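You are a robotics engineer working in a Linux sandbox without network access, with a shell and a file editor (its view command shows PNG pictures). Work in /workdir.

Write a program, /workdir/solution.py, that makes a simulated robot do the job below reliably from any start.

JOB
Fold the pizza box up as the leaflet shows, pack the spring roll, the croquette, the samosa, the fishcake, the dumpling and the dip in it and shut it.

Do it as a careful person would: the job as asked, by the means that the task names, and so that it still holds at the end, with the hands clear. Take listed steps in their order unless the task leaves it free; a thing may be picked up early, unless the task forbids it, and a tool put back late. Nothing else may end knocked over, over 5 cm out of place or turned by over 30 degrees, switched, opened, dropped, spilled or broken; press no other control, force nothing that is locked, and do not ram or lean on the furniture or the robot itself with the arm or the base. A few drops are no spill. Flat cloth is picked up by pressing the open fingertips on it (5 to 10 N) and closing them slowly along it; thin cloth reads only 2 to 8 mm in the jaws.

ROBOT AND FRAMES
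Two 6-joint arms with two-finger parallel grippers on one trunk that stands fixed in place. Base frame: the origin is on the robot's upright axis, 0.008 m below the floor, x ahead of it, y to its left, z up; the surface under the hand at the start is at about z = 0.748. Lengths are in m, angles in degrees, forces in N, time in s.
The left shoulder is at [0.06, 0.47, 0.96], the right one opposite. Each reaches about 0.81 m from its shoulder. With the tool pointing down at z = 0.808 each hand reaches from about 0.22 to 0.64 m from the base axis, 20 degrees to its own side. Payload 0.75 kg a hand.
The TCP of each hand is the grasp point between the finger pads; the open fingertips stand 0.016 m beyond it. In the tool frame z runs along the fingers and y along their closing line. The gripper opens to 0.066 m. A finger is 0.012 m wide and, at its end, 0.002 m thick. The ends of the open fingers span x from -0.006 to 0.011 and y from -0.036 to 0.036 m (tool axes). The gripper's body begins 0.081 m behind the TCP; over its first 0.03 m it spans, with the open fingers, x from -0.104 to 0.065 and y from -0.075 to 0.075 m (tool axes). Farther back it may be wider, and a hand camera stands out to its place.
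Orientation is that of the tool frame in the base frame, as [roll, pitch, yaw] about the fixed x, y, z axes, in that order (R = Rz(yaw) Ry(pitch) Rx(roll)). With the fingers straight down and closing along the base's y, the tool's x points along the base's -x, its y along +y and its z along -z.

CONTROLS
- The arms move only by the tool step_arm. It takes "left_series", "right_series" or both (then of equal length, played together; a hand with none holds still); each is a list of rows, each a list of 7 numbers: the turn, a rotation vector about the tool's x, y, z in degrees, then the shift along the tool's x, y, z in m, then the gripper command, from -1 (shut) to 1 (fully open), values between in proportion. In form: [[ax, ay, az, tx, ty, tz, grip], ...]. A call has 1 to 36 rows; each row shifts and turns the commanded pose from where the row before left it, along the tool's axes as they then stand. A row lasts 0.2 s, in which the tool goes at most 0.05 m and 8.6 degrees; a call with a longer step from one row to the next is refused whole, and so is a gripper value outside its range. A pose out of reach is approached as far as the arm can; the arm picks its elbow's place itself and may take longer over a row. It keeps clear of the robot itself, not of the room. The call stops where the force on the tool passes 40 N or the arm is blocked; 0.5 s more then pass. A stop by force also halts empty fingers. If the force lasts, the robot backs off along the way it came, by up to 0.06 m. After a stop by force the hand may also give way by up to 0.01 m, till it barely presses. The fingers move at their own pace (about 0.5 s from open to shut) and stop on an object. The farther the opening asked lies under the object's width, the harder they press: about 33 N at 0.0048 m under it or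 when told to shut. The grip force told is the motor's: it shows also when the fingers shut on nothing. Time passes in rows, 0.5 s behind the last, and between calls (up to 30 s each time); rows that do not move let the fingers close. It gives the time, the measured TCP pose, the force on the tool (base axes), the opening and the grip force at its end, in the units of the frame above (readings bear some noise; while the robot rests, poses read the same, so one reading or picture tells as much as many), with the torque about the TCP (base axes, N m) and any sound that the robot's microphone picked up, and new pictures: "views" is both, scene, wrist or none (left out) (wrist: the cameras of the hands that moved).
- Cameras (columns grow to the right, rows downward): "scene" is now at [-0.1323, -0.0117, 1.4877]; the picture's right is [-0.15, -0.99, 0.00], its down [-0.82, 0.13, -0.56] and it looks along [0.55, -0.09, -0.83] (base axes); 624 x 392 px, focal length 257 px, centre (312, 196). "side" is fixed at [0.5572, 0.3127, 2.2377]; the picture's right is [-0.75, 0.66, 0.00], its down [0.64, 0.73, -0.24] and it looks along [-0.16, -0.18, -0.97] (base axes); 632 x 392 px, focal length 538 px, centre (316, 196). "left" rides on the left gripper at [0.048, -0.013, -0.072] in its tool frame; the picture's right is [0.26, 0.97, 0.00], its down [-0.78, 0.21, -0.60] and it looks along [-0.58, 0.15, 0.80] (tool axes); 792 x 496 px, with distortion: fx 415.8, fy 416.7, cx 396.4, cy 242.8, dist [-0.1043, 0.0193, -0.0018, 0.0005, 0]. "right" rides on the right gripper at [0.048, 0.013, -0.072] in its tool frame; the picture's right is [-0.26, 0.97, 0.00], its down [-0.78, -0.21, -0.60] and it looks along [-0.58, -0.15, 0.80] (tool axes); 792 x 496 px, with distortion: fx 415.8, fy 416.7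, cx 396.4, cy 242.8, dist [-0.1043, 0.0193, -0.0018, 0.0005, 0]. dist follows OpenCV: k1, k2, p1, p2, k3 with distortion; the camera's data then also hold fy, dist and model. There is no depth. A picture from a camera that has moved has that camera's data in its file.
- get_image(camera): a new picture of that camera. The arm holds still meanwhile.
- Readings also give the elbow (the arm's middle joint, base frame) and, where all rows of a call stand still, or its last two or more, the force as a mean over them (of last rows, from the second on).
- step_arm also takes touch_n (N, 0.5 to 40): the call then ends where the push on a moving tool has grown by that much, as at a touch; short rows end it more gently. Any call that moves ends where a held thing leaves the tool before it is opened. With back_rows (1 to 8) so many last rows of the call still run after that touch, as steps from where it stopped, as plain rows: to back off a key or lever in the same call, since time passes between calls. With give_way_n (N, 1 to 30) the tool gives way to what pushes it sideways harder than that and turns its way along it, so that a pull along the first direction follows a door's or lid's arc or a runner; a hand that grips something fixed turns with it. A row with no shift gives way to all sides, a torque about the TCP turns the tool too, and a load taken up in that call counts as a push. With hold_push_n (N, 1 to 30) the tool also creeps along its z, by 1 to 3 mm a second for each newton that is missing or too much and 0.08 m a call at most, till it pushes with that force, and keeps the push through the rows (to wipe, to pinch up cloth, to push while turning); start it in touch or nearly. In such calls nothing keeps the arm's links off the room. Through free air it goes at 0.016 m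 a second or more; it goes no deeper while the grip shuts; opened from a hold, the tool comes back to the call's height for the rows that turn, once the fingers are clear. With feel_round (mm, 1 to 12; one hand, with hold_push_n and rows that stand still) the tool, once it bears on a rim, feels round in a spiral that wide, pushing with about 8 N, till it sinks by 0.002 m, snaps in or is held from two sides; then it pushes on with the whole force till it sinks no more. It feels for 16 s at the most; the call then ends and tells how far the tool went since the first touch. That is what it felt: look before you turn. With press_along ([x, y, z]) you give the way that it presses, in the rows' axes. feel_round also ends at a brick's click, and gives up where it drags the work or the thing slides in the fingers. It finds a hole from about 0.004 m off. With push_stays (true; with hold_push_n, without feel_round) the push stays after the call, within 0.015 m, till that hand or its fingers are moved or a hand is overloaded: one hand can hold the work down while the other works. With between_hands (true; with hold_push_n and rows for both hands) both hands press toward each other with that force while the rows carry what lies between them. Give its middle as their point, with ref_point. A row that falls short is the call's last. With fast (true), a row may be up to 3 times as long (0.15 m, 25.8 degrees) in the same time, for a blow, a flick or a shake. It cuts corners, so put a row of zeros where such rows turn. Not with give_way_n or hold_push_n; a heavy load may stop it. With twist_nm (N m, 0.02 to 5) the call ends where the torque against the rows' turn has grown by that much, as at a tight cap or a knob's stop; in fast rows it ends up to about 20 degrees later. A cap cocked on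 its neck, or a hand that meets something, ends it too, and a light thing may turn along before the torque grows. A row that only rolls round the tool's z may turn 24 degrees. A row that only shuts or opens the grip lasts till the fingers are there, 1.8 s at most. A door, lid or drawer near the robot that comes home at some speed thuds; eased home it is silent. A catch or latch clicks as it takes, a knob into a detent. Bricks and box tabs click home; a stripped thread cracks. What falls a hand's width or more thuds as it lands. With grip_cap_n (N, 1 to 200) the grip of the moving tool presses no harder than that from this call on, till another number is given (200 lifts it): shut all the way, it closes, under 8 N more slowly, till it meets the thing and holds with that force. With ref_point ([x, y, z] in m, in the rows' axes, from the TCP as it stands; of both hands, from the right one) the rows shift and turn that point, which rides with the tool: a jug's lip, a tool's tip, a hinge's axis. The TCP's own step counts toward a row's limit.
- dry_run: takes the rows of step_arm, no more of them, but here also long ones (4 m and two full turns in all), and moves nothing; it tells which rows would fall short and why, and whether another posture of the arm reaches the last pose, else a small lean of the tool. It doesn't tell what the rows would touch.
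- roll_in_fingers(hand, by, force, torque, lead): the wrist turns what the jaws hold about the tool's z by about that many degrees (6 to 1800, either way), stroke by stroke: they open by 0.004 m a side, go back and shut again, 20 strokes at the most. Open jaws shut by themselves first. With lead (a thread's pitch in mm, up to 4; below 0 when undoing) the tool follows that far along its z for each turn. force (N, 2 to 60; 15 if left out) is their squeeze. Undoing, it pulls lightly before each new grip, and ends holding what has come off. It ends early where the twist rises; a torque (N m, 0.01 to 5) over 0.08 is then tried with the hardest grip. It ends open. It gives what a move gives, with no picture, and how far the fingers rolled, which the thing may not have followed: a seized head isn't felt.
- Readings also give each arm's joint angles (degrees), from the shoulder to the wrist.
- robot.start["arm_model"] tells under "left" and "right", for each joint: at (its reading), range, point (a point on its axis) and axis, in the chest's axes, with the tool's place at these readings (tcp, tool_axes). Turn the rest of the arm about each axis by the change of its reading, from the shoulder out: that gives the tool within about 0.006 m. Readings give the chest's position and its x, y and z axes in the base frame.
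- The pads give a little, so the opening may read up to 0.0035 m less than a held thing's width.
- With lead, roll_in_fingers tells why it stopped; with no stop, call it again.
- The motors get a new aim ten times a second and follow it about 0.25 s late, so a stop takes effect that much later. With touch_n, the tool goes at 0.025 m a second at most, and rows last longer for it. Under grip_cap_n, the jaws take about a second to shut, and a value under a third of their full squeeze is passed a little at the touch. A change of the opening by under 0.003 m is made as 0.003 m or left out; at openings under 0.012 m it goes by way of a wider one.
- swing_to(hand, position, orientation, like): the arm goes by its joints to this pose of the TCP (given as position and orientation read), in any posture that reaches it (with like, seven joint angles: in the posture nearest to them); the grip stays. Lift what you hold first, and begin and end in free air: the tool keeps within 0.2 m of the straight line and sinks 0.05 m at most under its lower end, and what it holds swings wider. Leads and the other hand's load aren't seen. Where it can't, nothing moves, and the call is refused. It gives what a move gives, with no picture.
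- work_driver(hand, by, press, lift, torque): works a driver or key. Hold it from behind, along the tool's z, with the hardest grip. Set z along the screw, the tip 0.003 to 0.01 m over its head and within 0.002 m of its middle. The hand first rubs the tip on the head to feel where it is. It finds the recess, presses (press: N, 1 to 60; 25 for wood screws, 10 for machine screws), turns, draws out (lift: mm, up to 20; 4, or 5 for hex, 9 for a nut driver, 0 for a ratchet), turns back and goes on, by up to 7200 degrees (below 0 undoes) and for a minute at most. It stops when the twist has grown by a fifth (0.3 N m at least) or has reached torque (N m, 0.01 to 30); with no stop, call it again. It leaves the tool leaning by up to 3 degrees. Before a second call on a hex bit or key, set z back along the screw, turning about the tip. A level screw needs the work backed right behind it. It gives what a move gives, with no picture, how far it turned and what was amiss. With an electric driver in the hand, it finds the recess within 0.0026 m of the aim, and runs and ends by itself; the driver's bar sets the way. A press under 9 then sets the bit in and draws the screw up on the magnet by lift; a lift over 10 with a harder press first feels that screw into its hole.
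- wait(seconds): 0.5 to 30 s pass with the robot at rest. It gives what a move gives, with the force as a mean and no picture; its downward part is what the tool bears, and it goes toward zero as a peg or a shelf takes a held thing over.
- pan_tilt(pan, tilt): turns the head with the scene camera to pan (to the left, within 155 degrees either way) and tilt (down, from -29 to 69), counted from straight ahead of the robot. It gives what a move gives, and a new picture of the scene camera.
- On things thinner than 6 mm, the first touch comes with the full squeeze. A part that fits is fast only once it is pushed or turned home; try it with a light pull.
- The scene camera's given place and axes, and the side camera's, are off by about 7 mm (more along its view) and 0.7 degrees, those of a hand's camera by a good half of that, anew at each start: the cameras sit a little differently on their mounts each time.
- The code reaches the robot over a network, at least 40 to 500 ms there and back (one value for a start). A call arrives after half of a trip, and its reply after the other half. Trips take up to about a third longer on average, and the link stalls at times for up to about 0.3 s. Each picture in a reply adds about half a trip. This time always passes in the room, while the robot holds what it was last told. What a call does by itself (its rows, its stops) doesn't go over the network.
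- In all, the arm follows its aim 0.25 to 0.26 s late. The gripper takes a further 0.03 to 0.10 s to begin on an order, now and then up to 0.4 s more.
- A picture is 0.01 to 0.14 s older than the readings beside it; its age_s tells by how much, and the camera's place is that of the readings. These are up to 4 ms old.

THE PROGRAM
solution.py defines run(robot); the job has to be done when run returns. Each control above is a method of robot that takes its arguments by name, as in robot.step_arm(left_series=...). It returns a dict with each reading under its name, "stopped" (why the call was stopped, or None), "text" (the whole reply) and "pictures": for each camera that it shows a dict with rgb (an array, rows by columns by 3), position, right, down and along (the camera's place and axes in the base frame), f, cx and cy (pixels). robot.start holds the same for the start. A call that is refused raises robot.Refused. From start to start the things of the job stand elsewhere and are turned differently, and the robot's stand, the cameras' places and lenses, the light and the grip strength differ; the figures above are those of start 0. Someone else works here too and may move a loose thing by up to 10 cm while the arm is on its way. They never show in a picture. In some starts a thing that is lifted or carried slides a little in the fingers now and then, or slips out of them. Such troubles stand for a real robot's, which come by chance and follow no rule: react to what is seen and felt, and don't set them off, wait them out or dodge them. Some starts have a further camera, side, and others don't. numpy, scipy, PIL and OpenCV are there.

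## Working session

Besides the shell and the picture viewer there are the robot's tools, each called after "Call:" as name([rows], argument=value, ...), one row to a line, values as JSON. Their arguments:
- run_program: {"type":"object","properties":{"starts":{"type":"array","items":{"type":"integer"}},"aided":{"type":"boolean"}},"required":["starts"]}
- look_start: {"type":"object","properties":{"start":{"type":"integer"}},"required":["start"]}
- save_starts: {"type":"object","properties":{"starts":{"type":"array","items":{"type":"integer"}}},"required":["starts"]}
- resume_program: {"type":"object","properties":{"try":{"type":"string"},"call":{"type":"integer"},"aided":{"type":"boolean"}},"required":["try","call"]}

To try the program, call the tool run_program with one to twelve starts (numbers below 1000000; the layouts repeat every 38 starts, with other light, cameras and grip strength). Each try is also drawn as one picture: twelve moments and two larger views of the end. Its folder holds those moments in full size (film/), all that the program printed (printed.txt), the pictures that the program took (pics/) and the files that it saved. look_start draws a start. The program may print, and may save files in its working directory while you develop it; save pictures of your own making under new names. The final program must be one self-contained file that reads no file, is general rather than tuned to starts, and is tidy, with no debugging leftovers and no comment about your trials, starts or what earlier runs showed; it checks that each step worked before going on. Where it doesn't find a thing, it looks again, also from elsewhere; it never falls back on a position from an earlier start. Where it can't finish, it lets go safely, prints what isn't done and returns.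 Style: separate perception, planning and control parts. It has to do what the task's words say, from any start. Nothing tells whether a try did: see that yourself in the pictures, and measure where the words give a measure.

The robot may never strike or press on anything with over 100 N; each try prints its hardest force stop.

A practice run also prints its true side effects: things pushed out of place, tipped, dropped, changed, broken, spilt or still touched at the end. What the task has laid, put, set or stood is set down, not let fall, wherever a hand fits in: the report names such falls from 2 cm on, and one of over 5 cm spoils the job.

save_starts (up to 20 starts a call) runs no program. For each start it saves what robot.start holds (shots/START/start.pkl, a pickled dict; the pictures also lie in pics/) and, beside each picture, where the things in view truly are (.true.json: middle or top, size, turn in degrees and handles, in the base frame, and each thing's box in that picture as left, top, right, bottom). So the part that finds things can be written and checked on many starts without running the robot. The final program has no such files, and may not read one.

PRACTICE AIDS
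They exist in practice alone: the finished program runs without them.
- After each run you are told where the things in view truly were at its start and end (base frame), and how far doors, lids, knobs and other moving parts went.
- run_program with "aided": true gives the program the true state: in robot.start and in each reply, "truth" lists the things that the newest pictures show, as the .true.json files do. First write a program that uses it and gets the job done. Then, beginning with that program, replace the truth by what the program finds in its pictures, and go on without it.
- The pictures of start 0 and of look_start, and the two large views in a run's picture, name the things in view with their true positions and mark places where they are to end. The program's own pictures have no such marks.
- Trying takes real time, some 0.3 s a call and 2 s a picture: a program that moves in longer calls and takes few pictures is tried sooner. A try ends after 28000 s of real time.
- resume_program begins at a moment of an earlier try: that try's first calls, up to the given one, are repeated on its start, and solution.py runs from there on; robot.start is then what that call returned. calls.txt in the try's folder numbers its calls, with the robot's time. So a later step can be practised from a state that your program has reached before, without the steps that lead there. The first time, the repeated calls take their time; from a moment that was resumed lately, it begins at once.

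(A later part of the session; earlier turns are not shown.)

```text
truly, at the end (base frame, m): pizza box middle [0.385, 0.046, 0.746], turned 0.0 degrees; spring roll middle [0.334, 0.085, 0.759], turned -89.0 degrees; croquette middle [0.439, 0.072, 0.76], turned 86.0 degrees; samosa middle [0.388, 0.092, 0.758], turned 150.0 degrees; fishcake middle [0.388, 0.041, 0.757], turned 97.0 degrees; dumpling middle [0.422, -0.007, 0.761], turned 90.0 degrees; dip middle [0.35, 0.003, 0.763], turned 112.0 degrees; pizza box left back ear middle [0.312, 0.148, 0.772], turned to 92.0 degrees (shut 90.0, open 0.0); pizza box back wall middle [0.385, 0.154, 0.772], turned to 87.8 degrees (shut 90.0, open 0.0); chopping board middle [0.569, -0.289, 0.75], turned 98.0 degrees; pizza box right back ear middle [0.458, 0.148, 0.772], turned to 91.9 degrees (shut 90.0, open 0.0)
truly, parts that move: pizza box left front ear turns from 90 (shut) to 0 (open) degrees: -0 at the start, -4.7 to 159.6 on the way, 89.6 at the end; pizza box front wall turns from 90 (shut) to 0 (open) degrees: -0 at the start, -5.1 to 91.3 on the way, 89.4 at the end; pizza box wall top turns from 90 (shut) to 0 (open) degrees: -0 at the start, -0 to 98.3 on the way, 89.6 at the end; pizza box inner wall turns from 90 (shut) to 0 (open) degrees: 0 at the start, 0 to 105.4 on the way, 89.6 at the end; pizza box left side turns from 90 (shut) to 0 (open) degrees: 0 at the start, -0.1 to 137.6 on the way, 89.6 at the end; pizza box right front ear turns from 90 (shut) to 0 (open) degrees: -0 at the start, -9.3 to 158.4 on the way, 89.6 at the end; pizza box left back ear turns from 90 (shut) to 0 (open) degrees: 0 at the start, -4.8 to 158.5 on the way, 92 at the end; pizza box right side turns from 90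 (shut) to 0 (open) degrees: 0 at the start, -0.1 to 139.7 on the way, 89.6 at the end
Trying to roll the front wall over: the inner wall slipped out of the jaws
Trying to roll the front wall over: the front wall was not seen clearly
Trying to roll the front wall over: the front wall was not seen clearly

start 410: the program ran to its end; ended at 2713 s after 1058 calls; force stops 1, the hardest at 42 N; side effects: none; picture: runs/101_start410/film.png
truly, at the start (base frame, m): pizza box middle [0.316, 0.162, 0.735], turned 10.0 degrees; spring roll middle [0.434, -0.255, 0.755], turned -64.0 degrees; pizza box inside top [0.316, 0.164, 0.737], turned 10.0 degrees; croquette middle [0.512, -0.267, 0.756], turned -73.0 degrees; samosa middle [0.494, -0.182, 0.754], turned -58.0 degrees; fishcake middle [0.588, -0.242, 0.753], turned -68.0 degrees; dumpling middle [0.571, -0.157, 0.757], turned -76.0 degrees; dip middle [0.651, -0.168, 0.759], turned -53.0 degrees; pizza box front wall middle [0.339, 0.032, 0.735], turned to -0.0 degrees (shut 90.0, open 0.0); pizza box wall top middle [0.344, 0.003, 0.735], turned to -0.0 degrees (shut 90.0, open 0.0); pizza box inner wall middle [0.349, -0.024, 0.735], turned to 0.0 degrees (shut 90.0, open 0.0); pizza box right front ear middle [0.464, 0.054, 0.735], turned to -0.0 degrees (shut 90.0, open 0.0); pizza box right side middle [0.441, 0.184, 0.735], turned to 0.0 degrees (shut 90.0, open 0.0); pizza box left front ear middle [0.214, 0.01, 0.735], turned to -0.0 degrees (shut 90.0, open 0.0); pizza box left side middle [0.191, 0.14, 0.735], turned to 0.0 degrees (shut 90.0, open 0.0); pizza box back wall middle [0.293, 0.292, 0.735], turned to -0.0 degrees (shut 90.0, open 0.0)
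truly, at the end (base frame, m): pizza box middle [0.356, 0.07, 0.735], turned -1.0 degrees; spring roll middle [0.303, 0.108, 0.748], turned 92.0 degrees; pizza box inside top [0.356, 0.071, 0.737], turned -1.0 degrees; croquette middle [0.411, 0.088, 0.749], turned -95.0 degrees; samosa middle [0.358, 0.129, 0.747], turned -25.0 degrees; fishcake middle [0.355, 0.06, 0.746], turned -69.0 degrees; dumpling middle [0.395, 0.027, 0.75], turned -76.0 degrees; dip middle [0.316, 0.014, 0.752], turned 10.0 degrees; pizza box back wall middle [0.358, 0.177, 0.761], turned to 87.6 degrees (shut 90.0, open 0.0); pizza box right back ear middle [0.431, 0.172, 0.761], turned to 89.5 degrees (shut 90.0, open 0.0)
truly, parts that move: pizza box front wall turns from 90 (shut) to 0 (open) degrees: -0 at the start, -0.8 to 91.3 on the way, 89.4 at the end; pizza box wall top turns from 90 (shut) to 0 (open) degrees: -0 at the start, -0.1 to 97.6 on the way, 89.2 at the end; pizza box inner wall turns from 90 (shut) to 0 (open) degrees: 0 at the start, 0 to 109.2 on the way, 90 at the end; pizza box right front ear turns from 90 (shut) to 0 (open) degrees: -0 at the start, -11.3 to 155.4 on the way, 89.6 at the end; pizza box right side turns from 90 (shut) to 0 (open) degrees: 0 at the start, -0.1 to 141.3 on the way, 89.5 at the end; pizza box left front ear turns from 90 (shut) to 0 (open) degrees: -0 at the start, -5.6 to 158.6 on the way, 89.6 at the end; pizza box left side turns from 90 (shut) to 0 (open) degrees: 0 at the start, -0.1 to 138.1 on the way, 90.6 at the end; pizza box back wall turns from 90 (shut) to 0 (open) degrees: -0 at the start, -1 to 90.5 on the way, 87.6 at the end
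Trying to fold the wings in: the left arm was stopped in row 24 (left hand): the force on the tool passed its limit at 42 N (the readings are from after the stop); the commanded pose is now the measured one

start 411: the program ran to its end; ended at 1890 s after 875 calls; force stops 0; side effects: none; picture: runs/101_start411/film.png
truly, at the start (base frame, m): pizza box middle [0.406, 0.104, 0.743], turned -2.0 degrees; spring roll middle [0.353, -0.173, 0.764], turned -171.0 degrees; pizza box inside top [0.406, 0.105, 0.745], turned -2.0 degrees; croquette middle [0.319, -0.244, 0.764], turned -180.0 degrees; samosa middle [0.406, -0.251, 0.762], turned -165.0 degrees; fishcake middle [0.321, -0.324, 0.761], turned -175.0 degrees; dumpling middle [0.407, -0.332, 0.765], turned 177.0 degrees; dip middle [0.373, -0.405, 0.767], turned -160.0 degrees; pizza box left front ear middle [0.275, -0.024, 0.743], turned to -0.0 degrees (shut 90.0, open 0.0); pizza box front wall middle [0.402, -0.028, 0.743], turned to -0.0 degrees (shut 90.0, open 0.0); pizza box wall top middle [0.401, -0.057, 0.743], turned to -0.0 degrees (shut 90.0, open 0.0); pizza box left side middle [0.279, 0.108, 0.743], turned to 0.0 degrees (shut 90.0, open 0.0); pizza box inner wall middle [0.4, -0.086, 0.743], turned to 0.0 degrees (shut 90.0, open 0.0); chopping board middle [0.363, -0.291, 0.747], turned -175.0 degrees; pizza box right front ear middle [0.529, -0.033, 0.743], turned to -0.0 degrees (shut 90.0, open 0.0); pizza box left back ear middle [0.284, 0.24, 0.743], turned to 0.0 degrees (shut 90.0, open 0.0)
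truly, at the end (base frame, m): pizza box middle [0.4, 0.037, 0.743], turned 10.0 degrees; spring roll middle [0.342, 0.064, 0.757], turned 106.0 degrees; pizza box inside top [0.399, 0.039, 0.745], turned 10.0 degrees; croquette middle [0.45, 0.067, 0.757], turned -83.0 degrees; samosa middle [0.397, 0.084, 0.755], turned 157.0 degrees; fishcake middle [0.401, 0.031, 0.754], turned 133.0 degrees; dumpling middle [0.452, -0.004, 0.758], turned 178.0 degrees; dip middle [0.37, -0.014, 0.76], turned -151.0 degrees; chopping board middle [0.363, -0.291, 0.747], turned -175.0 degrees; pizza box back wall middle [0.381, 0.143, 0.769], turned to 87.9 degrees (shut 90.0, open 0.0); pizza box left back ear middle [0.31, 0.125, 0.769], turned to 93.2 degrees (shut 90.0, open 0.0); pizza box right back ear middle [0.454, 0.15, 0.769], turned to 92.8 degrees (shut 90.0, open 0.0)
truly, parts that move: pizza box left front ear turns from 90 (shut) to 0 (open) degrees: -0 at the start, -5.6 to 158.6 on the way, 89.6 at the end; pizza box front wall turns from 90 (shut) to 0 (open) degrees: -0 at the start, -0.1 to 91.2 on the way, 89.5 at the end; pizza box wall top turns from 90 (shut) to 0 (open) degrees: -0 at the start, -0 to 98.4 on the way, 91.7 at the end; pizza box left side turns from 90 (shut) to 0 (open) degrees: 0 at the start, -0.1 to 138.2 on the way, 90.1 at the end; pizza box inner wall turns from 90 (shut) to 0 (open) degrees: 0 at the start, 0 to 109 on the way, 87.5 at the end; pizza box right front ear turns from 90 (shut) to 0 (open) degrees: -0 at the start, -10.9 to 158.9 on the way, 89.6 at the end; pizza box left back ear turns from 90 (shut) to 0 (open) degrees: 0 at the start, -5.9 to 158.8 on the way, 93.2 at the end; pizza box right side turns from 90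 (shut) to 0 (open) degrees: 0 at the start, -0.1 to 141.1 on the way, 89.6 at the end

start 412: the program ran to its end; ended at 1725 s after 935 calls; force stops 0; side effects: none; picture: runs/101_start412/film.png
truly, at the start (base frame, m): pizza box middle [0.393, 0.086, 0.742], turned 20.0 degrees; spring roll middle [0.419, -0.275, 0.762], turned -93.0 degrees; pizza box inside top [0.392, 0.087, 0.743], turned 20.0 degrees; croquette middle [0.482, -0.323, 0.763], turned -102.0 degrees; samosa middle [0.507, -0.24, 0.76], turned -87.0 degrees; fishcake middle [0.561, -0.338, 0.759], turned -97.0 degrees; dumpling middle [0.586, -0.256, 0.763], turned -105.0 degrees; dip middle [0.651, -0.304, 0.766], turned -82.0 degrees; chopping board middle [0.536, -0.29, 0.745], turned -97.0 degrees; pizza box left side middle [0.273, 0.043, 0.742], turned to 0.0 degrees (shut 90.0, open 0.0); pizza box left front ear middle [0.318, -0.082, 0.742], turned to -0.0 degrees (shut 90.0, open 0.0); pizza box front wall middle [0.437, -0.039, 0.742], turned to -0.0 degrees (shut 90.0, open 0.0); pizza box wall top middle [0.447, -0.066, 0.742], turned to -0.0 degrees (shut 90.0, open 0.0); pizza box left back ear middle [0.229, 0.167, 0.742], turned to 0.0 degrees (shut 90.0, open 0.0); pizza box inner wall middle [0.456, -0.093, 0.742], turned to 0.0 degrees (shut 90.0, open 0.0); pizza box back wall middle [0.349, 0.21, 0.742], turned to -0.0 degrees (shut 90.0, open 0.0)
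truly, at the end (base frame, m): pizza box middle [0.344, 0.083, 0.742], turned -1.0 degrees; spring roll middle [0.291, 0.115, 0.755], turned -88.0 degrees; pizza box inside top [0.344, 0.085, 0.743], turned -1.0 degrees; croquette middle [0.4, 0.096, 0.756], turned 85.0 degrees; samosa middle [0.348, 0.139, 0.753], turned -29.0 degrees; fishcake middle [0.334, 0.078, 0.752], turned -98.0 degrees; dumpling middle [0.381, 0.028, 0.756], turned -76.0 degrees; dip middle [0.305, 0.034, 0.759], turned -53.0 degrees; pizza box left back ear middle [0.274, 0.188, 0.767], turned to 90.0 degrees (shut 90.0, open 0.0); pizza box back wall middle [0.346, 0.19, 0.767], turned to 87.7 degrees (shut 90.0, open 0.0); pizza box right back ear middle [0.419, 0.184, 0.767], turned to 90.8 degrees (shut 90.0, open 0.0); chopping board middle [0.536, -0.29, 0.745], turned -97.0 degrees; pizza box lid middle [0.344, 0.09, 0.792], turned to 92.7 degrees (shut 90.0, open 0.0); pizza box left lid wing middle [0.249, 0.088, 0.772], turned to 93.6 degrees (shut 90.0, open 0.0)
truly, parts that move: pizza box left side turns from 90 (shut) to 0 (open) degrees: 0 at the start, 0 to 139.3 on the way, 90.3 at the end; pizza box left front ear turns from 90 (shut) to 0 (open) degrees: -0 at the start, -8.2 to 159.4 on the way, 89.6 at the end; pizza box front wall turns from 90 (shut) to 0 (open) degrees: -0 at the start, -1.8 to 91.3 on the way, 89.4 at the end; pizza box wall top turns from 90 (shut) to 0 (open) degrees: -0 at the start, -0 to 97.3 on the way, 89.2 at the end; pizza box left back ear turns from 90 (shut) to 0 (open) degrees: 0 at the start, -7.4 to 160 on the way, 90 at the end; pizza box inner wall turns from 90 (shut) to 0 (open) degrees: 0 at the start, 0 to 107.1 on the way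, 90 at the end; pizza box back wall turns from 90 (shut) to 0 (open) degrees: -0 at the start, -0.7 to 90.6 on the way, 87.7 at the end; pizza box right side turns from 90 (shut) to 0 (open) degrees: 0 at the start, -0.1 to 140 on the way, 89.5 at the end

start 413: the program ran to its end; ended at 1165 s after 505 calls; force stops 1, the hardest at 40 N; side effects: none; picture: runs/101_start413/film.png
truly, at the start (base frame, m): pizza box middle [0.385, 0.206, 0.739], turned 3.0 degrees; spring roll middle [0.383, -0.373, 0.76], turned -5.0 degrees; pizza box inside top [0.385, 0.208, 0.741], turned 3.0 degrees; croquette middle [0.433, -0.312, 0.761], turned -14.0 degrees; samosa middle [0.351, -0.284, 0.758], turned 1.0 degrees; fishcake middle [0.45, -0.233, 0.757], turned -9.0 degrees; dumpling middle [0.369, -0.205, 0.761], turned -17.0 degrees; dip middle [0.419, -0.142, 0.763], turned 6.0 degrees; pizza box inner wall middle [0.394, 0.017, 0.739], turned to 0.0 degrees (shut 90.0, open 0.0); pizza box wall top middle [0.392, 0.045, 0.739], turned to -0.0 degrees (shut 90.0, open 0.0); pizza box front wall middle [0.391, 0.074, 0.739], turned to -0.0 degrees (shut 90.0, open 0.0); pizza box left front ear middle [0.264, 0.068, 0.739], turned to -0.0 degrees (shut 90.0, open 0.0); pizza box right front ear middle [0.518, 0.08, 0.739], turned to -0.0 degrees (shut 90.0, open 0.0); pizza box left side middle [0.258, 0.2, 0.739], turned to 0.0 degrees (shut 90.0, open 0.0); chopping board middle [0.401, -0.256, 0.743], turned -9.0 degrees; pizza box right side middle [0.512, 0.212, 0.739], turned to 0.0 degrees (shut 90.0, open 0.0)
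truly, at the end (base frame, m): pizza box middle [0.47, 0.266, 0.74], turned -20.0 degrees; spring roll middle [0.383, -0.373, 0.76], turned -5.0 degrees; pizza box inside top [0.47, 0.267, 0.741], turned -20.0 degrees; croquette middle [0.433, -0.312, 0.761], turned -14.0 degrees; samosa middle [0.351, -0.284, 0.758], turned 1.0 degrees; fishcake middle [0.45, -0.233, 0.757], turned -9.0 degrees; dumpling middle [0.369, -0.205, 0.761], turned -17.0 degrees; dip middle [0.419, -0.142, 0.763], turned 6.0 degrees; pizza box left back ear middle [0.414, 0.425, 0.766], turned to 17.6 degrees (shut 90.0, open 0.0); pizza box left side middle [0.362, 0.305, 0.762], turned to 59.2 degrees (shut 90.0, open 0.0); chopping board middle [0.401, -0.256, 0.743], turned -9.0 degrees; pizza box left lid wing middle [0.449, 0.553, 0.74], turned to 0.0 degrees (shut 90.0, open 0.0); pizza box left front ear middle [0.317, 0.18, 0.762], turned to 0.4 degrees (shut 90.0, open 0.0); pizza box back wall middle [0.515, 0.39, 0.739], turned to -0.0 degrees (shut 90.0, open 0.0); pizza box lid middle [0.558, 0.51, 0.739], turned to 0.0 degrees (shut 90.0, open 0.0); pizza box right back ear middle [0.61, 0.355, 0.765], turned to 6.5 degrees (shut 90.0, open 0.0)
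truly, parts that move: pizza box inner wall turns from 90 (shut) to 0 (open) degrees: 0 at the start, 0 to 0 on the way, 0 at the end; pizza box wall top turns from 90 (shut) to 0 (open) degrees: -0 at the start, -0 to 0.7 on the way, 0.5 at the end; pizza box front wall turns from 90 (shut) to 0 (open) degrees: -0 at the start, -0 to 1.3 on the way, 0.4 at the end; pizza box left front ear turns from 90 (shut) to 0 (open) degrees: -0 at the start, -0 to 0.4 on the way, 0.4 at the end; pizza box right front ear turns from 90 (shut) to 0 (open) degrees: -0 at the start, -8.6 to -0 on the way, -1 at the end; pizza box left side turns from 90 (shut) to 0 (open) degrees: 0 at the start, 0 to 101.9 on the way, 59.2 at the end; pizza box right side turns from 90 (shut) to 0 (open) degrees: 0 at the start, -0.1 to 140.1 on the way, 82.7 at the end; pizza box back wall turns from 90 (shut) to 0 (open) degrees: -0 at the start, -6.9 to 0.1 on the way, -0 at the end
Trying to fold the sides up: the left arm was stopped in row 6 (left hand): the force on the tool passed its limit at 40 N (the readings are from after the stop); the commanded pose is now the measured one
Trying to fold the sides up: the box could not be brought to a place where the hands can work on it
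Trying to fold the sides up: the box could not be brought to a place where the hands can work on it
Trying to fold the sides up: the box could not be brought to a place where the hands can work on it
Trying to fold the sides up: the box could not be brought to a place where the hands can work on it
Trying to fold the sides up: the box could not be brought to a place where the hands can work on it
Trying to fold the sides up: the box could not be brought to a place where the hands can work on it
Trying to fold the sides up: the box could not be brought to a place where the hands can work on it
Trying to fold the sides up: the box could not be brought to a place where the hands can work on it

start 414: the program ran to its end; ended at 1771 s after 937 calls; force stops 1, the hardest at 40 N; side effects: none; picture: runs/101_start414/film.png
truly, at the start (base frame, m): pizza box middle [0.336, 0.052, 0.736], turned 14.0 degrees; spring roll middle [0.534, -0.224, 0.757], turned 112.0 degrees; pizza box inside top [0.336, 0.053, 0.738], turned 14.0 degrees; croquette middle [0.457, -0.206, 0.758], turned 103.0 degrees; samosa middle [0.469, -0.292, 0.755], turned 118.0 degrees; fishcake middle [0.379, -0.226, 0.754], turned 108.0 degrees; dumpling middle [0.39, -0.311, 0.758], turned 100.0 degrees; dip middle [0.311, -0.294, 0.76], turned 123.0 degrees; chopping board middle [0.421, -0.259, 0.74], turned 108.0 degrees; pizza box front wall middle [0.368, -0.077, 0.736], turned to -0.0 degrees (shut 90.0, open 0.0); pizza box right side middle [0.46, 0.082, 0.736], turned to 0.0 degrees (shut 90.0, open 0.0); pizza box wall top middle [0.375, -0.105, 0.736], turned to -0.0 degrees (shut 90.0, open 0.0); pizza box left side middle [0.213, 0.021, 0.736],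 turned to 0.0 degrees (shut 90.0, open 0.0); pizza box right front ear middle [0.491, -0.046, 0.736], turned to -0.0 degrees (shut 90.0, open 0.0); pizza box inner wall middle [0.382, -0.132, 0.736], turned to 0.0 degrees (shut 90.0, open 0.0); pizza box back wall middle [0.305, 0.18, 0.736], turned to -0.0 degrees (shut 90.0, open 0.0)
truly, at the end (base frame, m): pizza box middle [0.34, 0.078, 0.736], turned 0.0 degrees; spring roll middle [0.287, 0.112, 0.75], turned -84.0 degrees; pizza box inside top [0.34, 0.08, 0.738], turned 0.0 degrees; croquette middle [0.391, 0.093, 0.751], turned 89.0 degrees; samosa middle [0.344, 0.137, 0.748], turned 30.0 degrees; fishcake middle [0.336, 0.068, 0.747], turned 108.0 degrees; dumpling middle [0.377, 0.029, 0.751], turned 98.0 degrees; dip middle [0.304, 0.032, 0.753], turned 121.0 degrees; chopping board middle [0.422, -0.26, 0.74], turned 107.0 degrees; pizza box left back ear middle [0.266, 0.182, 0.762], turned to 89.5 degrees (shut 90.0, open 0.0); pizza box back wall middle [0.339, 0.186, 0.762], turned to 87.9 degrees (shut 90.0, open 0.0); pizza box lid middle [0.34, 0.085, 0.786], turned to 93.2 degrees (shut 90.0, open 0.0)
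truly, parts that move: pizza box front wall turns from 90 (shut) to 0 (open) degrees: -0 at the start, -1 to 91.2 on the way, 89.4 at the end; pizza box right side turns from 90 (shut) to 0 (open) degrees: 0 at the start, -0.1 to 139.8 on the way, 89.4 at the end; pizza box wall top turns from 90 (shut) to 0 (open) degrees: -0 at the start, -0.1 to 98.6 on the way, 91.7 at the end; pizza box left side turns from 90 (shut) to 0 (open) degrees: 0 at the start, -0.1 to 138.4 on the way, 89.4 at the end; pizza box right front ear turns from 90 (shut) to 0 (open) degrees: -0 at the start, -8.1 to 156.1 on the way, 89.6 at the end; pizza box inner wall turns from 90 (shut) to 0 (open) degrees: 0 at the start, -0.2 to 104.2 on the way, 87.5 at the end; pizza box back wall turns from 90 (shut) to 0 (open) degrees: -0 at the start, -1.2 to 90.6 on the way, 87.9 at the end; pizza box left front ear turns from 90 (shut) to 0 (open) degrees: -0 at the start, -6.1 to 157.8 on the way, 89.6 at the end
Trying to fold the sides up: the left arm was stopped in row 2 (left hand): the force on the tool passed its limit at 40 N (the readings are from after the stop); the commanded pose is now the measured one
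```

```bash
cd /workdir; grep -v "^\[[0-9]*\] \[" runs/101_start413/out.txt | cut -c1-170 | tail -50; echo; grep -v "^\[[0-9]*\] \[" runs/101_start395/out.txt | cut -c1-170 | grep -n "survey\|MOVE\|CK\|EXC" | head -30
```

```text
[463] look 28 box 467 265 y-20.2
[463] MOVE None to 467 265 -20
[463] MOVE None to 467 265 -20
[463] MOVE None to 467 265 -20
[463] MOVE None to 467 265 -20
[463] MOVE None to 467 265 -20
[463] MOVE None to 467 265 -20
[463] EXC [('fold_sides', 2142), ('pry_up', 2124), ('get_ready', 1967)] Setback('the box could not be brought to a place where the hands can work on it')
[471] look 29 box 468 264 y-20.2
[471] MOVE None to 468 264 -20
[471] MOVE None to 468 264 -20
[471] MOVE None to 468 264 -20
[471] MOVE None to 468 264 -20
[471] MOVE None to 468 264 -20
[471] MOVE None to 468 264 -20
[471] EXC [('fold_sides', 2142), ('pry_up', 2124), ('get_ready', 1967)] Setback('the box could not be brought to a place where the hands can work on it')
[479] look 30 box 468 265 y-20.2
[479] MOVE None to 468 265 -20
[479] MOVE None to 468 265 -20
[479] MOVE None to 468 265 -20
[479] MOVE None to 468 265 -20
[479] MOVE None to 468 265 -20
[479] MOVE None to 468 265 -20
[479] EXC [('fold_sides', 2142), ('pry_up', 2124), ('get_ready', 1967)] Setback('the box could not be brought to a place where the hands can work on it')
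[487] look 31 box 468 264 y-20.2
[487] MOVE None to 468 264 -20
[487] MOVE None to 468 264 -20
[487] MOVE None to 468 264 -20
[487] MOVE None to 468 264 -20
[487] MOVE None to 468 264 -20
[487] MOVE None to 468 264 -20
[487] EXC [('fold_sides', 2142), ('pry_up', 2124), ('get_ready', 1967)] Setback('the box could not be brought to a place where the hands can work on it')
[495] look 32 box 467 265 y-20.1
[495] MOVE None to 467 265 -20
[495] MOVE None to 467 265 -20
[495] MOVE None to 467 265 -20
[495] MOVE None to 467 265 -20
[495] MOVE None to 467 265 -20
[495] MOVE None to 467 265 -20
[495] EXC [('fold_sides', 2142), ('pry_up', 2124), ('get_ready', 1967)] Setback('the box could not be brought to a place where the hands can work on it')
[503] look 33 box 468 264 y-20.2
[503] MOVE None to 468 264 -20
[503] MOVE None to 468 264 -20
[503] MOVE None to 468 264 -20
[503] MOVE None to 468 264 -20
[503] MOVE None to 468 264 -20
[503] MOVE None to 468 264 -20
[503] EXC [('fold_sides', 2142), ('pry_up', 2124), ('get_ready', 1967)] Setback('the box could not be brought to a place where the hands can work on it')
[505] GAVE UP fold the sides up
[505] CK end t=1165 real=4199

5:[63] survey box 624 278 y-24.3 leaf 792 119 -44 off [-0.1  0.1 -0.1  1.4  1.3 -0. ] [ 0.4  0.4 -0.8  0.   0.2  0.3] di cr sp fi sa du
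6:[63] CK 0 t=131 real=141
13:[118] MOVE l[-0.04,0] to 588 275 -23
25:[209] EXC [('fold_sides', 2142), ('pry_up', 2124), ('pry_once', 2110), ('lean_to', 2083), ('move', 1751), ('follow', 1716)] Setback('the left arm was stopped in row 2 (le
30:[243] MOVE l[ns,0,0,-1] to 525 212 48
61:[473] CK 1 t=881 real=971
62:[473] MOVE l[ns,0,0,-1] to 563 237 -40
69:[529] MOVE l[ns,0,0,1] to 538 262 -48
80:[599] MOVE l[ns,0,0,1] to 544 237 0
88:[654] CK 2 t=1268 real=1431
89:[657] MOVE None to 545 238 0
90:[657] MOVE None to 545 238 0
91:[657] MOVE None to 545 238 0
92:[657] MOVE None to 545 238 0
93:[657] MOVE None to 545 238 0
94:[657] MOVE None to 545 238 0
95:[657] EXC [('fold_front', 2256), ('get_ready', 1967)] Setback('the box could not be brought to a place where the hands can work on it')
97:[671] MOVE None to 546 238 0
98:[671] MOVE None to 546 238 0
99:[671] MOVE None to 546 238 0
100:[671] MOVE None to 546 238 0
101:[671] MOVE None to 546 238 0
102:[671] MOVE None to 546 238 0
103:[671] EXC [('fold_front', 2256), ('get_ready', 1967)] Setback('the box could not be brought to a place where the hands can work on it')
105:[679] MOVE None to 546 239 0
106:[679] MOVE None to 546 239 0
107:[679] MOVE None to 546 239 0
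108:[679] MOVE None to 546 239 0
109:[679] MOVE None to 546 239 0
110:[679] MOVE None to 546 239 0
```

```bash
cd /workdir && cat src/d_plan.py
```

```text
# ===========================================================================
# Planning: hand poses against the box
# ===========================================================================
# A spin of 1 or -1 picks one of the two ways round that the hand can take the same grip.

def pry_pose(name, along, skew, spin, box, inside, height, lean, gap):
    """One fingertip stands so far inside a crease; the other reaches out over the panel and is raised by the lean."""
    return (Box(box.frame).crease(name, 0) @ shift(-inside, along, height) @ turn(-Y, lean) @ turn(Z, skew) @ shift(gap / 2)
            @ axes(-Z, spin * Y))


def grip_pose(name, along, pitch, spin, box, angle, radius, back=0.0):
    """The jaws lie on both faces of a panel folded by the angle; the fingers point at the crease, less the pitch.

    Where a wing is folded far, the hand leans away from the lid to leave the inner finger room.
    """
    lean = np.interp(angle, (120, 165), (0, -18 * np.sign(along) * (name in WINGS)))
    return box.crease(name, angle) @ shift(radius, along) @ turn(X, lean) @ turn(Z, pitch) @ shift(back) @ axes(-X, spin * Y)


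def poke_pose(x, roll, box, y, z, lean, offset=0.0):
    """The hand leans toward the front about a point of the box frame; the jaws' middle lies the offset behind it."""
    return box.frame @ shift(x, y, z) @ turn(X, lean) @ shift(y=offset) @ turn(Z, roll) @ DOWN


def lid_point(wall, lid, reach):
    """y and z, in the box frame, of a point on the lid's outer face at a distance from its crease."""
    return place(BLANK.folded({"back wall": wall}).crease("lid", lid) @ shift(reach, 0, -CARD))[..., 1:].T


SIGHT = 18  # degrees off the fingers' direction at which a hand's camera has its clearest view


def viewpoint(target, heading, tilt, distance):
    """Hand pose from which its camera looks at the target."""
    return (shift(*target) @ turn(Z, heading) @ turn(-Y, tilt + SIGHT) @ shift(z=distance) @ turn(Y, SIGHT) @ DOWN
            @ shift(*-place(CAMERA_MOUNT["left"]) * (1, 0, 1)))


def rest_poses(side, target):
    """Hand poses out of the other arm's way, with the target in sight."""
    spots = SHOULDER[side] + np.array([(0.23, -0.04, 0.08), (0.21, -0.04, 0.17), (0.16, 0.13, 0.17)]) * (1, SIGN[side], 1)
    x, y, z = (target - spots - 0.09 * Z).T
    heading, tilt = np.degrees([np.arctan2(y, x), np.arctan2(np.hypot(x, y), -z)])
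    return flat_pose(*spots.T, heading) @ turn(-Y, np.clip(tilt - SIGHT, 0, 35)) @ DOWN


def survey_poses(side, variant):
    spots = {"left": [(0.36, 0.19, -8, 25), (0.3, 0.2, 0, 0), (0.34, 0.28, 60, 0), (0.3, 0.42, 0, 0), (0.34, 0.45, -90, 0)],
             "right": [(0.26, -0.16, 0, 0), (0.29, -0.35, 40, 0), (0.39, -0.36, 90, 0)]}
    x, y, yaw, tilt = np.transpose(spots[side])
    return flat_pose(x, y, 1.04 + 0.012 * variant, yaw + 6 * variant) @ turn(-Y, tilt) @ DOWN


# ===========================================================================
# Planning: the ways in which each piece of work can be done
# ===========================================================================
# A task is a list of options. An option is a tuple of ways that are all needed, the working hand's first.

BLANK = Box(SAME)
TRAY = BLANK.folded(dict.fromkeys(SIDES + EARS + FRONT, 90))
OVERFOLD = dict.fromkeys(SIDES, 141) | dict.fromkeys(EARS, 160) | dict.fromkeys(WINGS, 172)
SIDE_GRIP = 0.019  # how near to a side's crease the fingertips have to be for the jaws to bend it
PRESS_DEPTH = 0.02  # how far below the fingertips the command of a pressing hand lies


class Way:
    """One hand's part in a task.

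    It has a pose function and, in the box frame, key poses (the first in free air), points that the card sweeps,
    points that need the table under them, and how far the work may shove the box along x.
    A hand that holds the box still does so at the second key pose, pressing down with some newtons.
    """

    def __init__(self, side, pose, keys, gap, cost=0.0, sweep=(), footing=(), press=0, shove=0.0):
        self.side, self.pose, self.keys, self.gap, self.cost, self.press = side, pose, np.array(keys), gap, cost, press
        self.sweep, self.footing, self.shove = np.reshape(sweep, (-1, 3)), np.reshape(footing, (-1, 3)), shove


def sweep_of(box, name, angles):
    """Points that the card passes through as a crease is folded."""
    return np.vstack([apply(box.folded({name: np.array(angles)}).panel_frame(part), at_height(PANELS[part].outline, 0))
                      .reshape(-1, 3) for part in carried_by([name])])


def side_by_side(works, holds):
    """Those pairs of a working and a holding way whose hands keep clear of each other."""
    def apart(work, hold):
        spans = hand_balls(work.keys, work.gap)[:, :, None] - hand_balls(hold.keys[1], hold.gap)
        return (np.linalg.norm(spans, axis=-1) - HAND_BALLS[:, 3] - HAND_BALLS[:, 3:]).min()

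    return [(work, hold) for work, hold in product(works, holds) if work.side != hold.side and apart(work, hold) > 0.015]


@cache
def pry_task(name, alongs=(0, -0.04, 0.04, -0.07, 0.07), skew=0):
    options = []
    for side, along, spin in product(HANDS, alongs, (1, -1)):
        pose = partial(pry_pose, name, along, skew, spin)
        keys = [pose(BLANK, *key, FULL_GAP) for key in
                ((-0.02, 0.095, -8), (0.012, 0.05, -5), (0.012, -0.008, -5), (0.012, -PRESS_DEPTH, 0), (0.012, -PRESS_DEPTH, 30))]
        pin = place(pose(BLANK, 0.012, 0, 0, 0))
        shove = 0.009 * (name == "near side")
        options.append((Way(side, pose, keys, FULL_GAP, 2 * abs(along), sweep_of(BLANK, name, [30]), pin, shove=shove),))
    return options


def ear_root_task(ear):
    """Ways to pry a side up at the root of an ear, whose raised edge gives the finger a better hold.

    The hand stands askew, so that its other finger keeps out of the slit beside the ear.
    """
    side = PANELS[ear].parent
    end = PANELS[ear].crease[:3, 0] @ PANELS[side].crease[:3, 1]
    return pry_task(side, (0.1 * end,), 9 * end)


@cache
def ear_lift_task(side):
    return [lift + pry for ear in EARS if PANELS[ear].parent == side
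            for lift, pry in product(pry_task(ear, (0,)), ear_root_task(ear))]


@cache
def side_fold_task(name):
    options = []
    for side, along, pitch, spin in product(HANDS, (0, -0.05, 0.05), (0, -20, 20), (1, -1)):
        pose = partial(grip_pose, name, along, pitch, spin)
        keys = [*shift(0.015 * SIGN[name.split()[0]]) @ pose(BLANK, 90, [0.075, SIDE_GRIP]),
                *pose(BLANK, [85, 110, OVERFOLD[name]], SIDE_GRIP)]
        options.append((Way(side, pose, keys, FULL_GAP, abs(along) + abs(pitch) / 200),))
    return options


@cache
def carry_ways(name):
    ways = []
    for side, along, pitch, spin in product(HANDS, (0, -0.05, 0.05), (0, -30, 30), (1, -1)):
        pose = partial(grip_pose, name, along, pitch, spin)
        ways.append(Way(side, pose, pose(BLANK, 88, 0.025, [0.055, 0]), 0.045, abs(along) + abs(pitch) / 300))
    return ways


@cache
def pin_ways():
    """Ways to hold the blank still by pressing on a part that lies flat."""
    ways = []
    for side, y, lean in (("right", -0.125, 50), ("right", -0.135, 30), ("right", -0.19, 45), ("right", -0.2, 25),
                          ("left", 0.2, -25), ("left", 0.3, 0)):
        for x, roll in product((-0.07, 0, 0.07), (0, 90, 180, 270)):
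            pose = partial(poke_pose, x, roll, y=y, lean=lean)
            ways.append(Way(side, pose, pose(BLANK, z=[0.05, CARD, -0.01]), 0.0, footing=(x, y, 0), press=8))
    return ways


def twist_ways(box, name, start, sides, radius, height, slants):
    """Ways to grip an upright panel from above, at a height over the middle of its crease, and turn it."""
    up = PANELS[name].crease[:3, 1] @ PANELS[PANELS[name].parent].crease[:3, 0]
    ways = []
    for side, (rank, slant), spin in product(sides, enumerate(slants), (1, -1)):
        pose = partial(grip_pose, name, up * height, up * (90 - slant), spin, radius=radius)
        keys = [pose(box, start, back=0.045), *pose(box, np.linspace(start, OVERFOLD[name], 7))]
        ways.append(Way(side, pose, keys, 0.035 if name in WINGS else 0.045, rank / 20))
    return ways


@cache
def ear_task(name, start=0):
    return side_by_side(twist_ways(TRAY, name, start, HANDS, 0.04, 0.005, [0]), pin_ways())


def poke_ways(side, xs, rolls, keys, gap, sweep=(), footing=()):
    poses = [partial(poke_pose, x, roll) for x, roll in product(xs, rolls)]
    return [Way(side, pose, [pose(BLANK, *key) for key in keys], gap, 2 * abs(pose.args[0] - xs[0]), sweep, footing)
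            for pose in poses]


@cache
def slide_ways():
    keys = [(0.07, 0.07, 0), (0.07, -0.008, 0)]
    return [way for side in HANDS
            for way in poke_ways(side, (0, -0.04, 0.04), (0, 180), keys, FULL_GAP, footing=(-0.04, 0.1, 0))]


STANDING = 50  # the angle from which a side can be gripped from above


def standing_sides(box):
    return [name for name in SIDES if box.angles[name] > STANDING]


def moving_ways(box):
    """Ways to take the box by a side, clear of the lid; while no side stands, to press on the blank."""
    lid = [solid for name, solid in zip(PANELS, box.placed(SAME).solids) if name in carried_by(["lid"])]
    return [way for name in standing_sides(box) for way in carry_ways(name)
            if min((solid.distance(hand_balls(way.keys, way.gap)) - HAND_BALLS[:, 3]).min() for solid in lid) > 0.01
            ] or slide_ways()


def hold_ways(side, name, ys, pitches, press):
    """Ways to hold the tray down by a side, the hand leaning toward the front by the pitch."""
    ways, s = [], SIGN[name.split()[0]]
    for y, pitch, spin in product(ys, pitches, (1, -1)):
        pose = partial(grip_pose, name, y * s, -pitch * s, spin)
        keys = [*pose(BLANK, 90, 0.03, [0.08, 0]), pose(BLANK, 90, 0.015)]
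        ways.append(Way(side, pose, keys, 0.04, abs(y - ys[0]) + abs(pitch - pitches[0]) / 200,
                        footing=(s * HALF_WIDTH, y, 0), press=press))
    return ways


WALL_TOP_EDGE = -0.1003  # y of the crease above the inner wall


@cache
def front_task():
    """The right hand rolls the front over while the left one holds the tray; then that one pinches and presses it home."""
    options = []
    for name, roll in zip(SIDES, (0, 180)):
        x = 0.068 * SIGN[name.split()[0]]
        wedges = poke_ways("right", [x], [roll], [(-0.228, 0.06, 30), (-0.222, 0.005, 32), (-0.207, 0.005, 38),
                                                  (-0.069, 0.045, 43, -0.026)], 0.0)
        pinches = poke_ways("left", [-x], [roll], [(WALL_TOP_EDGE, 0.085, 0), (-0.103, 0.006, 0)], 0.062)
        presses = poke_ways("left", (0, -0.04, 0.04), (90, 270), [(WALL_TOP_EDGE, 0.1, 0), (WALL_TOP_EDGE, 0.03, 0)], 0.0)
        options += product(wedges, hold_ways("left", name, (0.04, 0), (0, -20, -35), 12), pinches, presses)
    return options


@cache
def tray_ways():
    return [way for name in SIDES for way in hold_ways("right", name, [-0.05], (35, 25, 45), 15)]


def lid_at(box, wall, lid):
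    return box.folded({"back wall": wall, "lid": lid})


def behind_lid(wall, lid, flap):
    """y, z and lean of shut fingers that get under the lid's edge, stand it up and go down behind it."""
    edge = PANELS["lid"].width + PANELS["lid flap"].width * max(np.cos(np.radians(flap)), 0)
    totals = np.linspace(max(wall + lid - 8, 2), max(wall + lid - 8, 93), 10)
    y, z = lid_point(wall, totals - wall, np.linspace(edge - 0.016, 0.185, 10))
    leans = np.interp(totals, (0, 25), (-42, -60))
    crease_y, crease_z = lid_point(wall, 90, 0)
    return [(y[0] + 0.04, max(z[0] + 0.02, 0.07), leans[0]), *zip(y, z, leans),
            (crease_y - 0.003, crease_z + 0.06, -60), (crease_y + 0.022, 0.035, -55), (0.185, 0.005, -48)]


BACK_WALL_PUSH = [(0.138, 0.005, -48), (0.137, 0.02, -48), (0.123, 0.032, -48), (0.11, 0.036, -48)]


def back_wall_ways(wall, lid, flap, xs=(0, -0.05, 0.05), more_keys=()):
    keys = [*behind_lid(wall, lid, flap), *BACK_WALL_PUSH, *more_keys]
    return poke_ways("left", xs, (0, 180), keys[:1] + keys[1:11:3] + keys[11:], 0.0,
                     sweep_of(TRAY.folded({"back wall": wall, "lid flap": flap}), "lid", np.linspace(lid, 90 - wall, 8)))


@cache
def back_wall_task(wall=0, lid=0, flap=0):
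    return list(product(back_wall_ways(wall, lid, flap), tray_ways()))


@cache
def wing_task(name, wall=35, lid=5, start=0):
    return list(product(twist_ways(lid_at(TRAY, wall, lid), name, start, ["left"], 0.037, 0.054, (15, 10, 5, 0, -10)),
                        tray_ways()))


FLAP_FOLD = [(18, 22, 90), (18, 22, 125), (18, 22, 90), (25, 33, 78)]  # angles of back wall, lid and flap


@cache
def flap_task(wall=35, lid=5, flap=0):
    wall, lid, flap = np.transpose([(wall, lid, flap)] * 2 + FLAP_FOLD + FLAP_FOLD[-1:])
    works = []
    for along, pitch, spin in product((0, -0.04, 0.04), (0, -15, 15), (1, -1)):
        pose = partial(grip_pose, "lid flap", along, pitch, spin, radius=0.025)
        keys = pose(lid_at(TRAY, wall, lid), flap, back=np.r_[0.045, np.zeros(len(flap) - 2), 0.045])
        works.append(Way("left", pose, keys, 0.05, 2 * abs(along) + abs(pitch) / 150))
    return list(product(works, tray_ways()))


LID_PUSH = [(0.123, 0.034, -70), (0.11, 0.036, -68), (0.11, 0.036, -36), (0.11, 0.036, -34)]  # the lower of the open fingers
BOX_STOP = [(-0.135, 0.1, 50), (-0.122, 0.042, 50), (-0.112, 0.042, 50)]
FLAP_TUCK = [(58, 25, 0.062), (74, 25, 0.062), (75, 32, 0.036), (83.5, 33, 0.03), (84, 15, 0.032), (84.5, 15, 0.06)]
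LID_HOME = (90, 20, 0.06)


def tuck_key(lid, lean, gap, reach=0.172):
    """One fingertip lies on the lid, at that angle, near its edge; the other hangs over the edge, before the flap."""
    return *lid_point(90, lid, reach), lean, -gap / 2


@cache
def closing_task(wall=30, lid=5, flap=75):
    """The left hand pushes the lid over from behind while the right one stops the box and then tucks the flap in."""
    pushes = back_wall_ways(wall, lid, flap, [0], [(*key, -FULL_GAP / 2) for key in LID_PUSH])
    tucks = [tuck_key(*key) for key in (*FLAP_TUCK, LID_HOME)]
    return list(product(pushes, poke_ways("right", [0], (0, 180), BOX_STOP + tucks, 0.0)))


@cache
def lid_press_task():
    return [(way,) for way in poke_ways("right", [0], (0, 180), [tuck_key(*FLAP_TUCK[0]), tuck_key(*LID_HOME)], FULL_GAP)]


@cache
def reach_task(slot):
    """The right hand, which can get at the foods, gets to a place in the box."""
    poses = [flat_pose(*slot, [0.08, 0.01], yaw) @ turn(-Y, 25) @ DOWN for yaw in (60, 90, 120)]
    return [(Way("right", None, keys, 0.05),) for keys in poses]


def folds_left(box):
    """The folding tasks that the box still needs, in their order."""
    needs = [(task(name), name, angle) for name in SIDES
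             for task, angle in ((ear_lift_task, 7), (pry_task, STANDING), (side_fold_task, 68))]
    needs += [(ear_task(name), name, 60) for name in EARS]
    needs += [(front_task(), "front wall", 70), (back_wall_task(), "lid", 15)]
    needs += [(wing_task(name), name, 60) for name in WINGS] + [(flap_task(), "lid flap", 60)]
    return [task for task, name, angle in needs if box.angles[name] < angle]


# ===========================================================================
# Planning: choosing ways, places for the box and routes for the arms
# ===========================================================================

def joint_margin(q):
    return np.minimum(q - JOINT_LOW, JOINT_HIGH - q).min(-1)


def joint_line(start, goal):
    return np.linspace(start, goal, int(np.max(abs(goal - start) / (3.5, 3.5, 5, 6, 6, 6))) + 2)[1:]


EASILY, BARELY = 0.12, -0.15  # merits that will do: as a rule, and where there is no better place


class Planner:
    """Rates poses by their ease: 1 with room to spare, 0 at the limit of the joints or of the free space."""

    def __init__(self, world, calibration):
        self.world, self.calibration = world, calibration

    def things(self):
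        """What stands on the table besides the box, each with the distance to keep from it."""
        world = self.world
        return [(LEAFLET.at(world.leaflet), 0.015), (BOARD.at(world.board), 0.004)] + [
            (FOOD_SOLIDS[name].at(frame), 0.006) for name, frame in world.foods.items()]

    @staticmethod
    def clearance(balls, things):
        """How much room an arm has to spare; its upper arm may come near the robot's body."""
        lower = len(BALL_RADII) - len(LINK_SHARES)
        spare = [(solid.distance(balls) - BALL_RADII).min(-1) - margin for solid, margin in things]
        spare += [(solid.distance(balls) - BALL_RADII)[..., :lower].min(-1) - 0.016 for solid in ROBOT_BODY]
        return np.min(spare, axis=0)

    def ease(self, side, poses, gap, things):
        q = joints_for(side, poses)
        balls = arm_balls(side, q, gap)
        lowest = (balls[..., 2] - BALL_RADII)[..., 2 * len(FINGER_BALLS):].min(-1)
        room = np.minimum(self.clearance(balls, things), lowest - np.minimum(self.world.table_height, poses[..., 2, 3]))
        return np.minimum(np.minimum(joint_margin(q - self.calibration.offsets[side]) / 10, 1), room / 0.02)

    def on_map(self, layer, points):
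        return map_coordinates(self.world.table_map[layer], np.moveaxis(TABLE_GRID.cells(points), -1, 0), order=1, cval=-1)

    def card_room(self, points):
        """How far the card is from touching something."""
        solids = [*ROBOT_BODY, LEAFLET.at(self.world.leaflet), BOARD.at(self.world.board @ shift(z=0.02))]
        return np.min([solid.distance(points).min(-1) for solid in solids], axis=0)

    def shove_ease(self, shove, frames):
        corners = sweep_of(self.world.box.placed(SAME), "floor", [0])
        return (self.card_room(apply(frames, corners[corners[:, 0] > HALF_WIDTH] + shove * X)) - 0.004) / 0.015

    def way_ease(self, way, frames):
        poses = frames[:, None] @ way.keys
        q = joints_for(way.side, poses)
        # The wrist must not come straight between two key poses either.
        least_bend = np.minimum(q[:, 1:, 4], q[:, :-1, 4]) * np.cos(np.radians(np.diff(q[..., 3]) / 2))
        margins = np.hstack([joint_margin(q - self.calibration.offsets[way.side]), least_bend - JOINT_LOW[4]])
        ease = np.minimum(margins.min(1) / 10, 1)
        ease[abs(np.diff(q, axis=1)).max((1, 2)) > 170] = -1
        able = ease > BARELY
        if able.any():
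            poses = poses[able]
            limits = [self.ease(way.side, poses, way.gap, self.things()).min(1)]
            limits += list((self.on_map(0, apply(frames[able], way.footing)).T - 0.006) / 0.02)
            if len(way.sweep):
                limits.append((self.card_room(apply(frames[able], way.sweep)) - 0.004) / 0.015)
            ease[able] = np.min(limits, axis=0)
        return ease

    def rate(self, task, frames):
        """The merit of each option with the box at each frame; it is negative where the option can't be done."""
        ways = set().union(*task)
        shove = max(way.shove for way in ways)
        most = self.shove_ease(shove, frames) if shove else 1
        eases = {way: np.minimum(self.way_ease(way, frames), most) for way in ways}
        return np.array([np.min([eases[way] for way in option], axis=0) * (1 - sum(way.cost for way in option))
                         for option in task])

    def choose(self, task, held=None, least=EASILY):
        """The best option with the box where it is, if possible one that keeps the held way; None without any."""
        merits = self.rate(task, self.world.box.frame[None])[:, 0]
        best = np.argmax(merits + [held in option and merit > 0.2 for option, merit in zip(task, merits)])
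        return task[best] if merits[best] > least else None

    def sides_in_order(self):
        """The side that is begun or easier to get at comes first; the far one if the blank has to be moved anyway."""
        def readiness(name):
            merits = [self.rate(task(name), box.frame[None]).max() for task in (ear_lift_task, pry_task)]
            return box.angles[name] // 7 + max(min(merits), EASILY + 0.01 * (name == "far side"))

        box = self.world.box
        return sorted(SIDES, key=readiness, reverse=True)

    def box_room(self, frames):
        """How much room the box has to spare at each frame, both to other things and on the table."""
        box = self.world.box.placed(SAME)
        rim = np.flatnonzero(RIM_PARTS < len(PANELS))[::4]
        outline = np.vstack([moved(box.frames[RIM_PARTS[rim]], RIM_POINTS[rim]), sweep_of(box, "floor", [0])])
        outline = apply(frames, outline[(abs(outline[:, 0]) > 0.09) | (abs(outline[:, 1]) > 0.1)])
        floor = apply(frames, at_height(0.8 * PANELS["floor"].outline, 0))
        return np.min([self.card_room(outline) - 0.012, self.on_map(1, outline).min(-1) - 0.012,
                       self.on_map(0, floor).min(-1), self.on_map(0, moved(frames, box.centre_of_mass)) - 0.05], axis=0)

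    def place_scores(self, tasks, frames, least):
        """A place has to serve the first task, and is the better the more of the following ones it serves too."""
        room, scores = self.box_room(frames), 0
        merit = np.where(room > 0, 0.5 + room / 0.02, -1)
        for rank, task in enumerate(tasks):
            able = merit > least
            if able.any():
                merit[able] = np.minimum(merit[able], self.rate(task, frames[able]).max(0))
            scores += np.where(merit > least, np.minimum(merit, 0.7) * (1 if rank else 3), 0 if rank else -np.inf)
        return scores

    def good_places(self, tasks, spacing, least):
        """Steps in x, y and yaw to places for the tasks, the best and nearest first."""
        now = self.world.box.frame
        yaws = np.arange(-48, 49, spacing * 640) if standing_sides(self.world.box) else yaw_of(now)
        x, y, yaw = np.reshape(np.meshgrid(np.arange(0.25, 0.6, spacing), np.arange(-0.1, 0.45, 0.0125), yaws), (3, -1))
        frames = flat_pose(x, y, now[2, 3], yaw)
        steps = np.column_stack([x - now[0, 3], y - now[1, 3], yaw - yaw_of(now)])
        scores = -2 * np.hypot(steps[:, 0], steps[:, 1]) - abs(steps[:, 2]) / 200
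        scores += np.concatenate([self.place_scores(tasks, frames[i:i + 1000], least) for i in range(0, len(frames), 1000)])
        return steps[np.argsort(-scores)[:min(np.isfinite(scores).sum(), 100)]]

    def find_move(self, tasks):
        """The way to move the box to a good place for the tasks, and its frames on the way; it stays if there is none."""
        now, ways = self.world.box.frame, moving_ways(self.world.box)
        even = np.linspace(0, 1, 11)
        early, late = np.minimum(2 * even, 1), np.maximum(2 * even - 1, 0)
        timings = [(even, even, even), *product((late, early), (early, late), (even, early, late))]
        for spacing, least in (0.0125, EASILY), (0.00625, BARELY):
            for step, timing in product(self.good_places(tasks, spacing, least + 0.1), timings):
                dx, dy, turned = step[:, None] * timing
                path = shift(dx, dy) @ now @ turn(Z, turned)
                room = self.box_room(path)
                if room.min() > min(room[0], -0.002) - 0.002:
                    merits = self.rate([(way,) for way in ways], path).min(1)
                    if merits.max() > least:
                        return ways[merits.argmax()], path
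        return None, now[None]

    def route(self, side, start, goal, gap, other_balls):
        """Joint angles from start to goal that keep the arm clear of everything."""
        table = Solid(np.array([[0, 0, 1, -self.world.table_height]]))
        things = [(solid, 0) for solid in [table, *self.world.box.solids, *[solid for solid, _ in self.things()]]]

        def room(q):
            balls = arm_balls(side, q, gap)
            spans = cdist(balls.reshape(-1, 3), other_balls).reshape(*balls.shape[:-1], -1)
            return np.minimum(self.clearance(balls, things), ((spans - BALL_RADII).min(-1) - BALL_RADII).min(-1))

        ends = np.array([start, goal])
        end_room = room(ends).min()
        if room(joint_line(start, goal)).min() > min(0.03, end_room - 0.001):
            return joint_line(start, goal)
        hands = forward(side, ends)
        away = shift(*0.1 * unit((place(hands) - place(self.world.box.frame)) * (1, 1, 0)).T)
        raised = [*shift(z=[0.03, 0.07, 0.12, 0.2, 0.3])[:, None] @ hands, *shift(z=[0.02, 0.2])[:, None] @ away @ hands,
                  hands @ shift(z=-0.07)]
        raised = joints_for(side, np.concatenate(raised))
        drawn_in = [np.r_[q[0], bend, q[3:]] for q in ends for bend in ((-20, 90), (-10, 60), (-25, 120))]
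        nodes = np.vstack([ends, raised[joint_margin(raised) > 0], drawn_in])
        costs, least = np.zeros((2, len(nodes), len(nodes)))
        for i, j in combinations(range(len(nodes)), 2):
            rooms = room(joint_line(nodes[i], nodes[j]))
            costs[i, j] = np.sum(1 + (np.maximum(0.04 - rooms, 0) / 0.012) ** 4)
            least[i, j] = least[j, i] = rooms.min()
        _, toward_goal = shortest_path(costs, directed=False, indices=1, return_predecessors=True)
        path, node = [], 0
        while node != 1:
            if least[node, toward_goal[node]] < min(0.004, end_room) - 0.003:
                raise Setback(f"the {side} arm has no free route")
            path += list(joint_line(nodes[node], nodes[toward_goal[node]]))
            node = toward_goal[node]
        return path

    def rest_pose(self, side):
        poses = rest_poses(side, place(self.world.box.frame))
        things = self.things() + [(solid, 0.01) for solid in self.world.box.solids]
        return poses[np.minimum(self.ease(side, poses, FULL_GAP, things), 0.5).argmax()]

    def viewpoints(self, side, targets, distance, tilts=(-15, 5, 25)):
        """Joint angles at which a hand's camera looks at one of the targets from free space."""
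        heading, tilt = np.reshape(np.meshgrid(np.arange(0, 360, 30), tilts), (2, -1))
        poses = np.concatenate([viewpoint(target, heading, tilt, distance) for target in targets])
        things = self.things() + [(solid, 0.02) for solid in self.world.box.solids]
        return joints_for(side, poses[self.ease(side, poses, FULL_GAP, things) > 0.9])


def most_varied(stances, taken, count):
    """Picks joint angles that differ as much as can be from those taken and from each other."""
    picked = []
    while len(picked) < min(count, len(stances)):
        weights = np.array([1.5, 1.5, 1, 1.5, 1.5, 0.5])
        picked.append(stances[cdist(stances * weights, (taken + picked) * weights).min(1).argmax()])
    return picked
```

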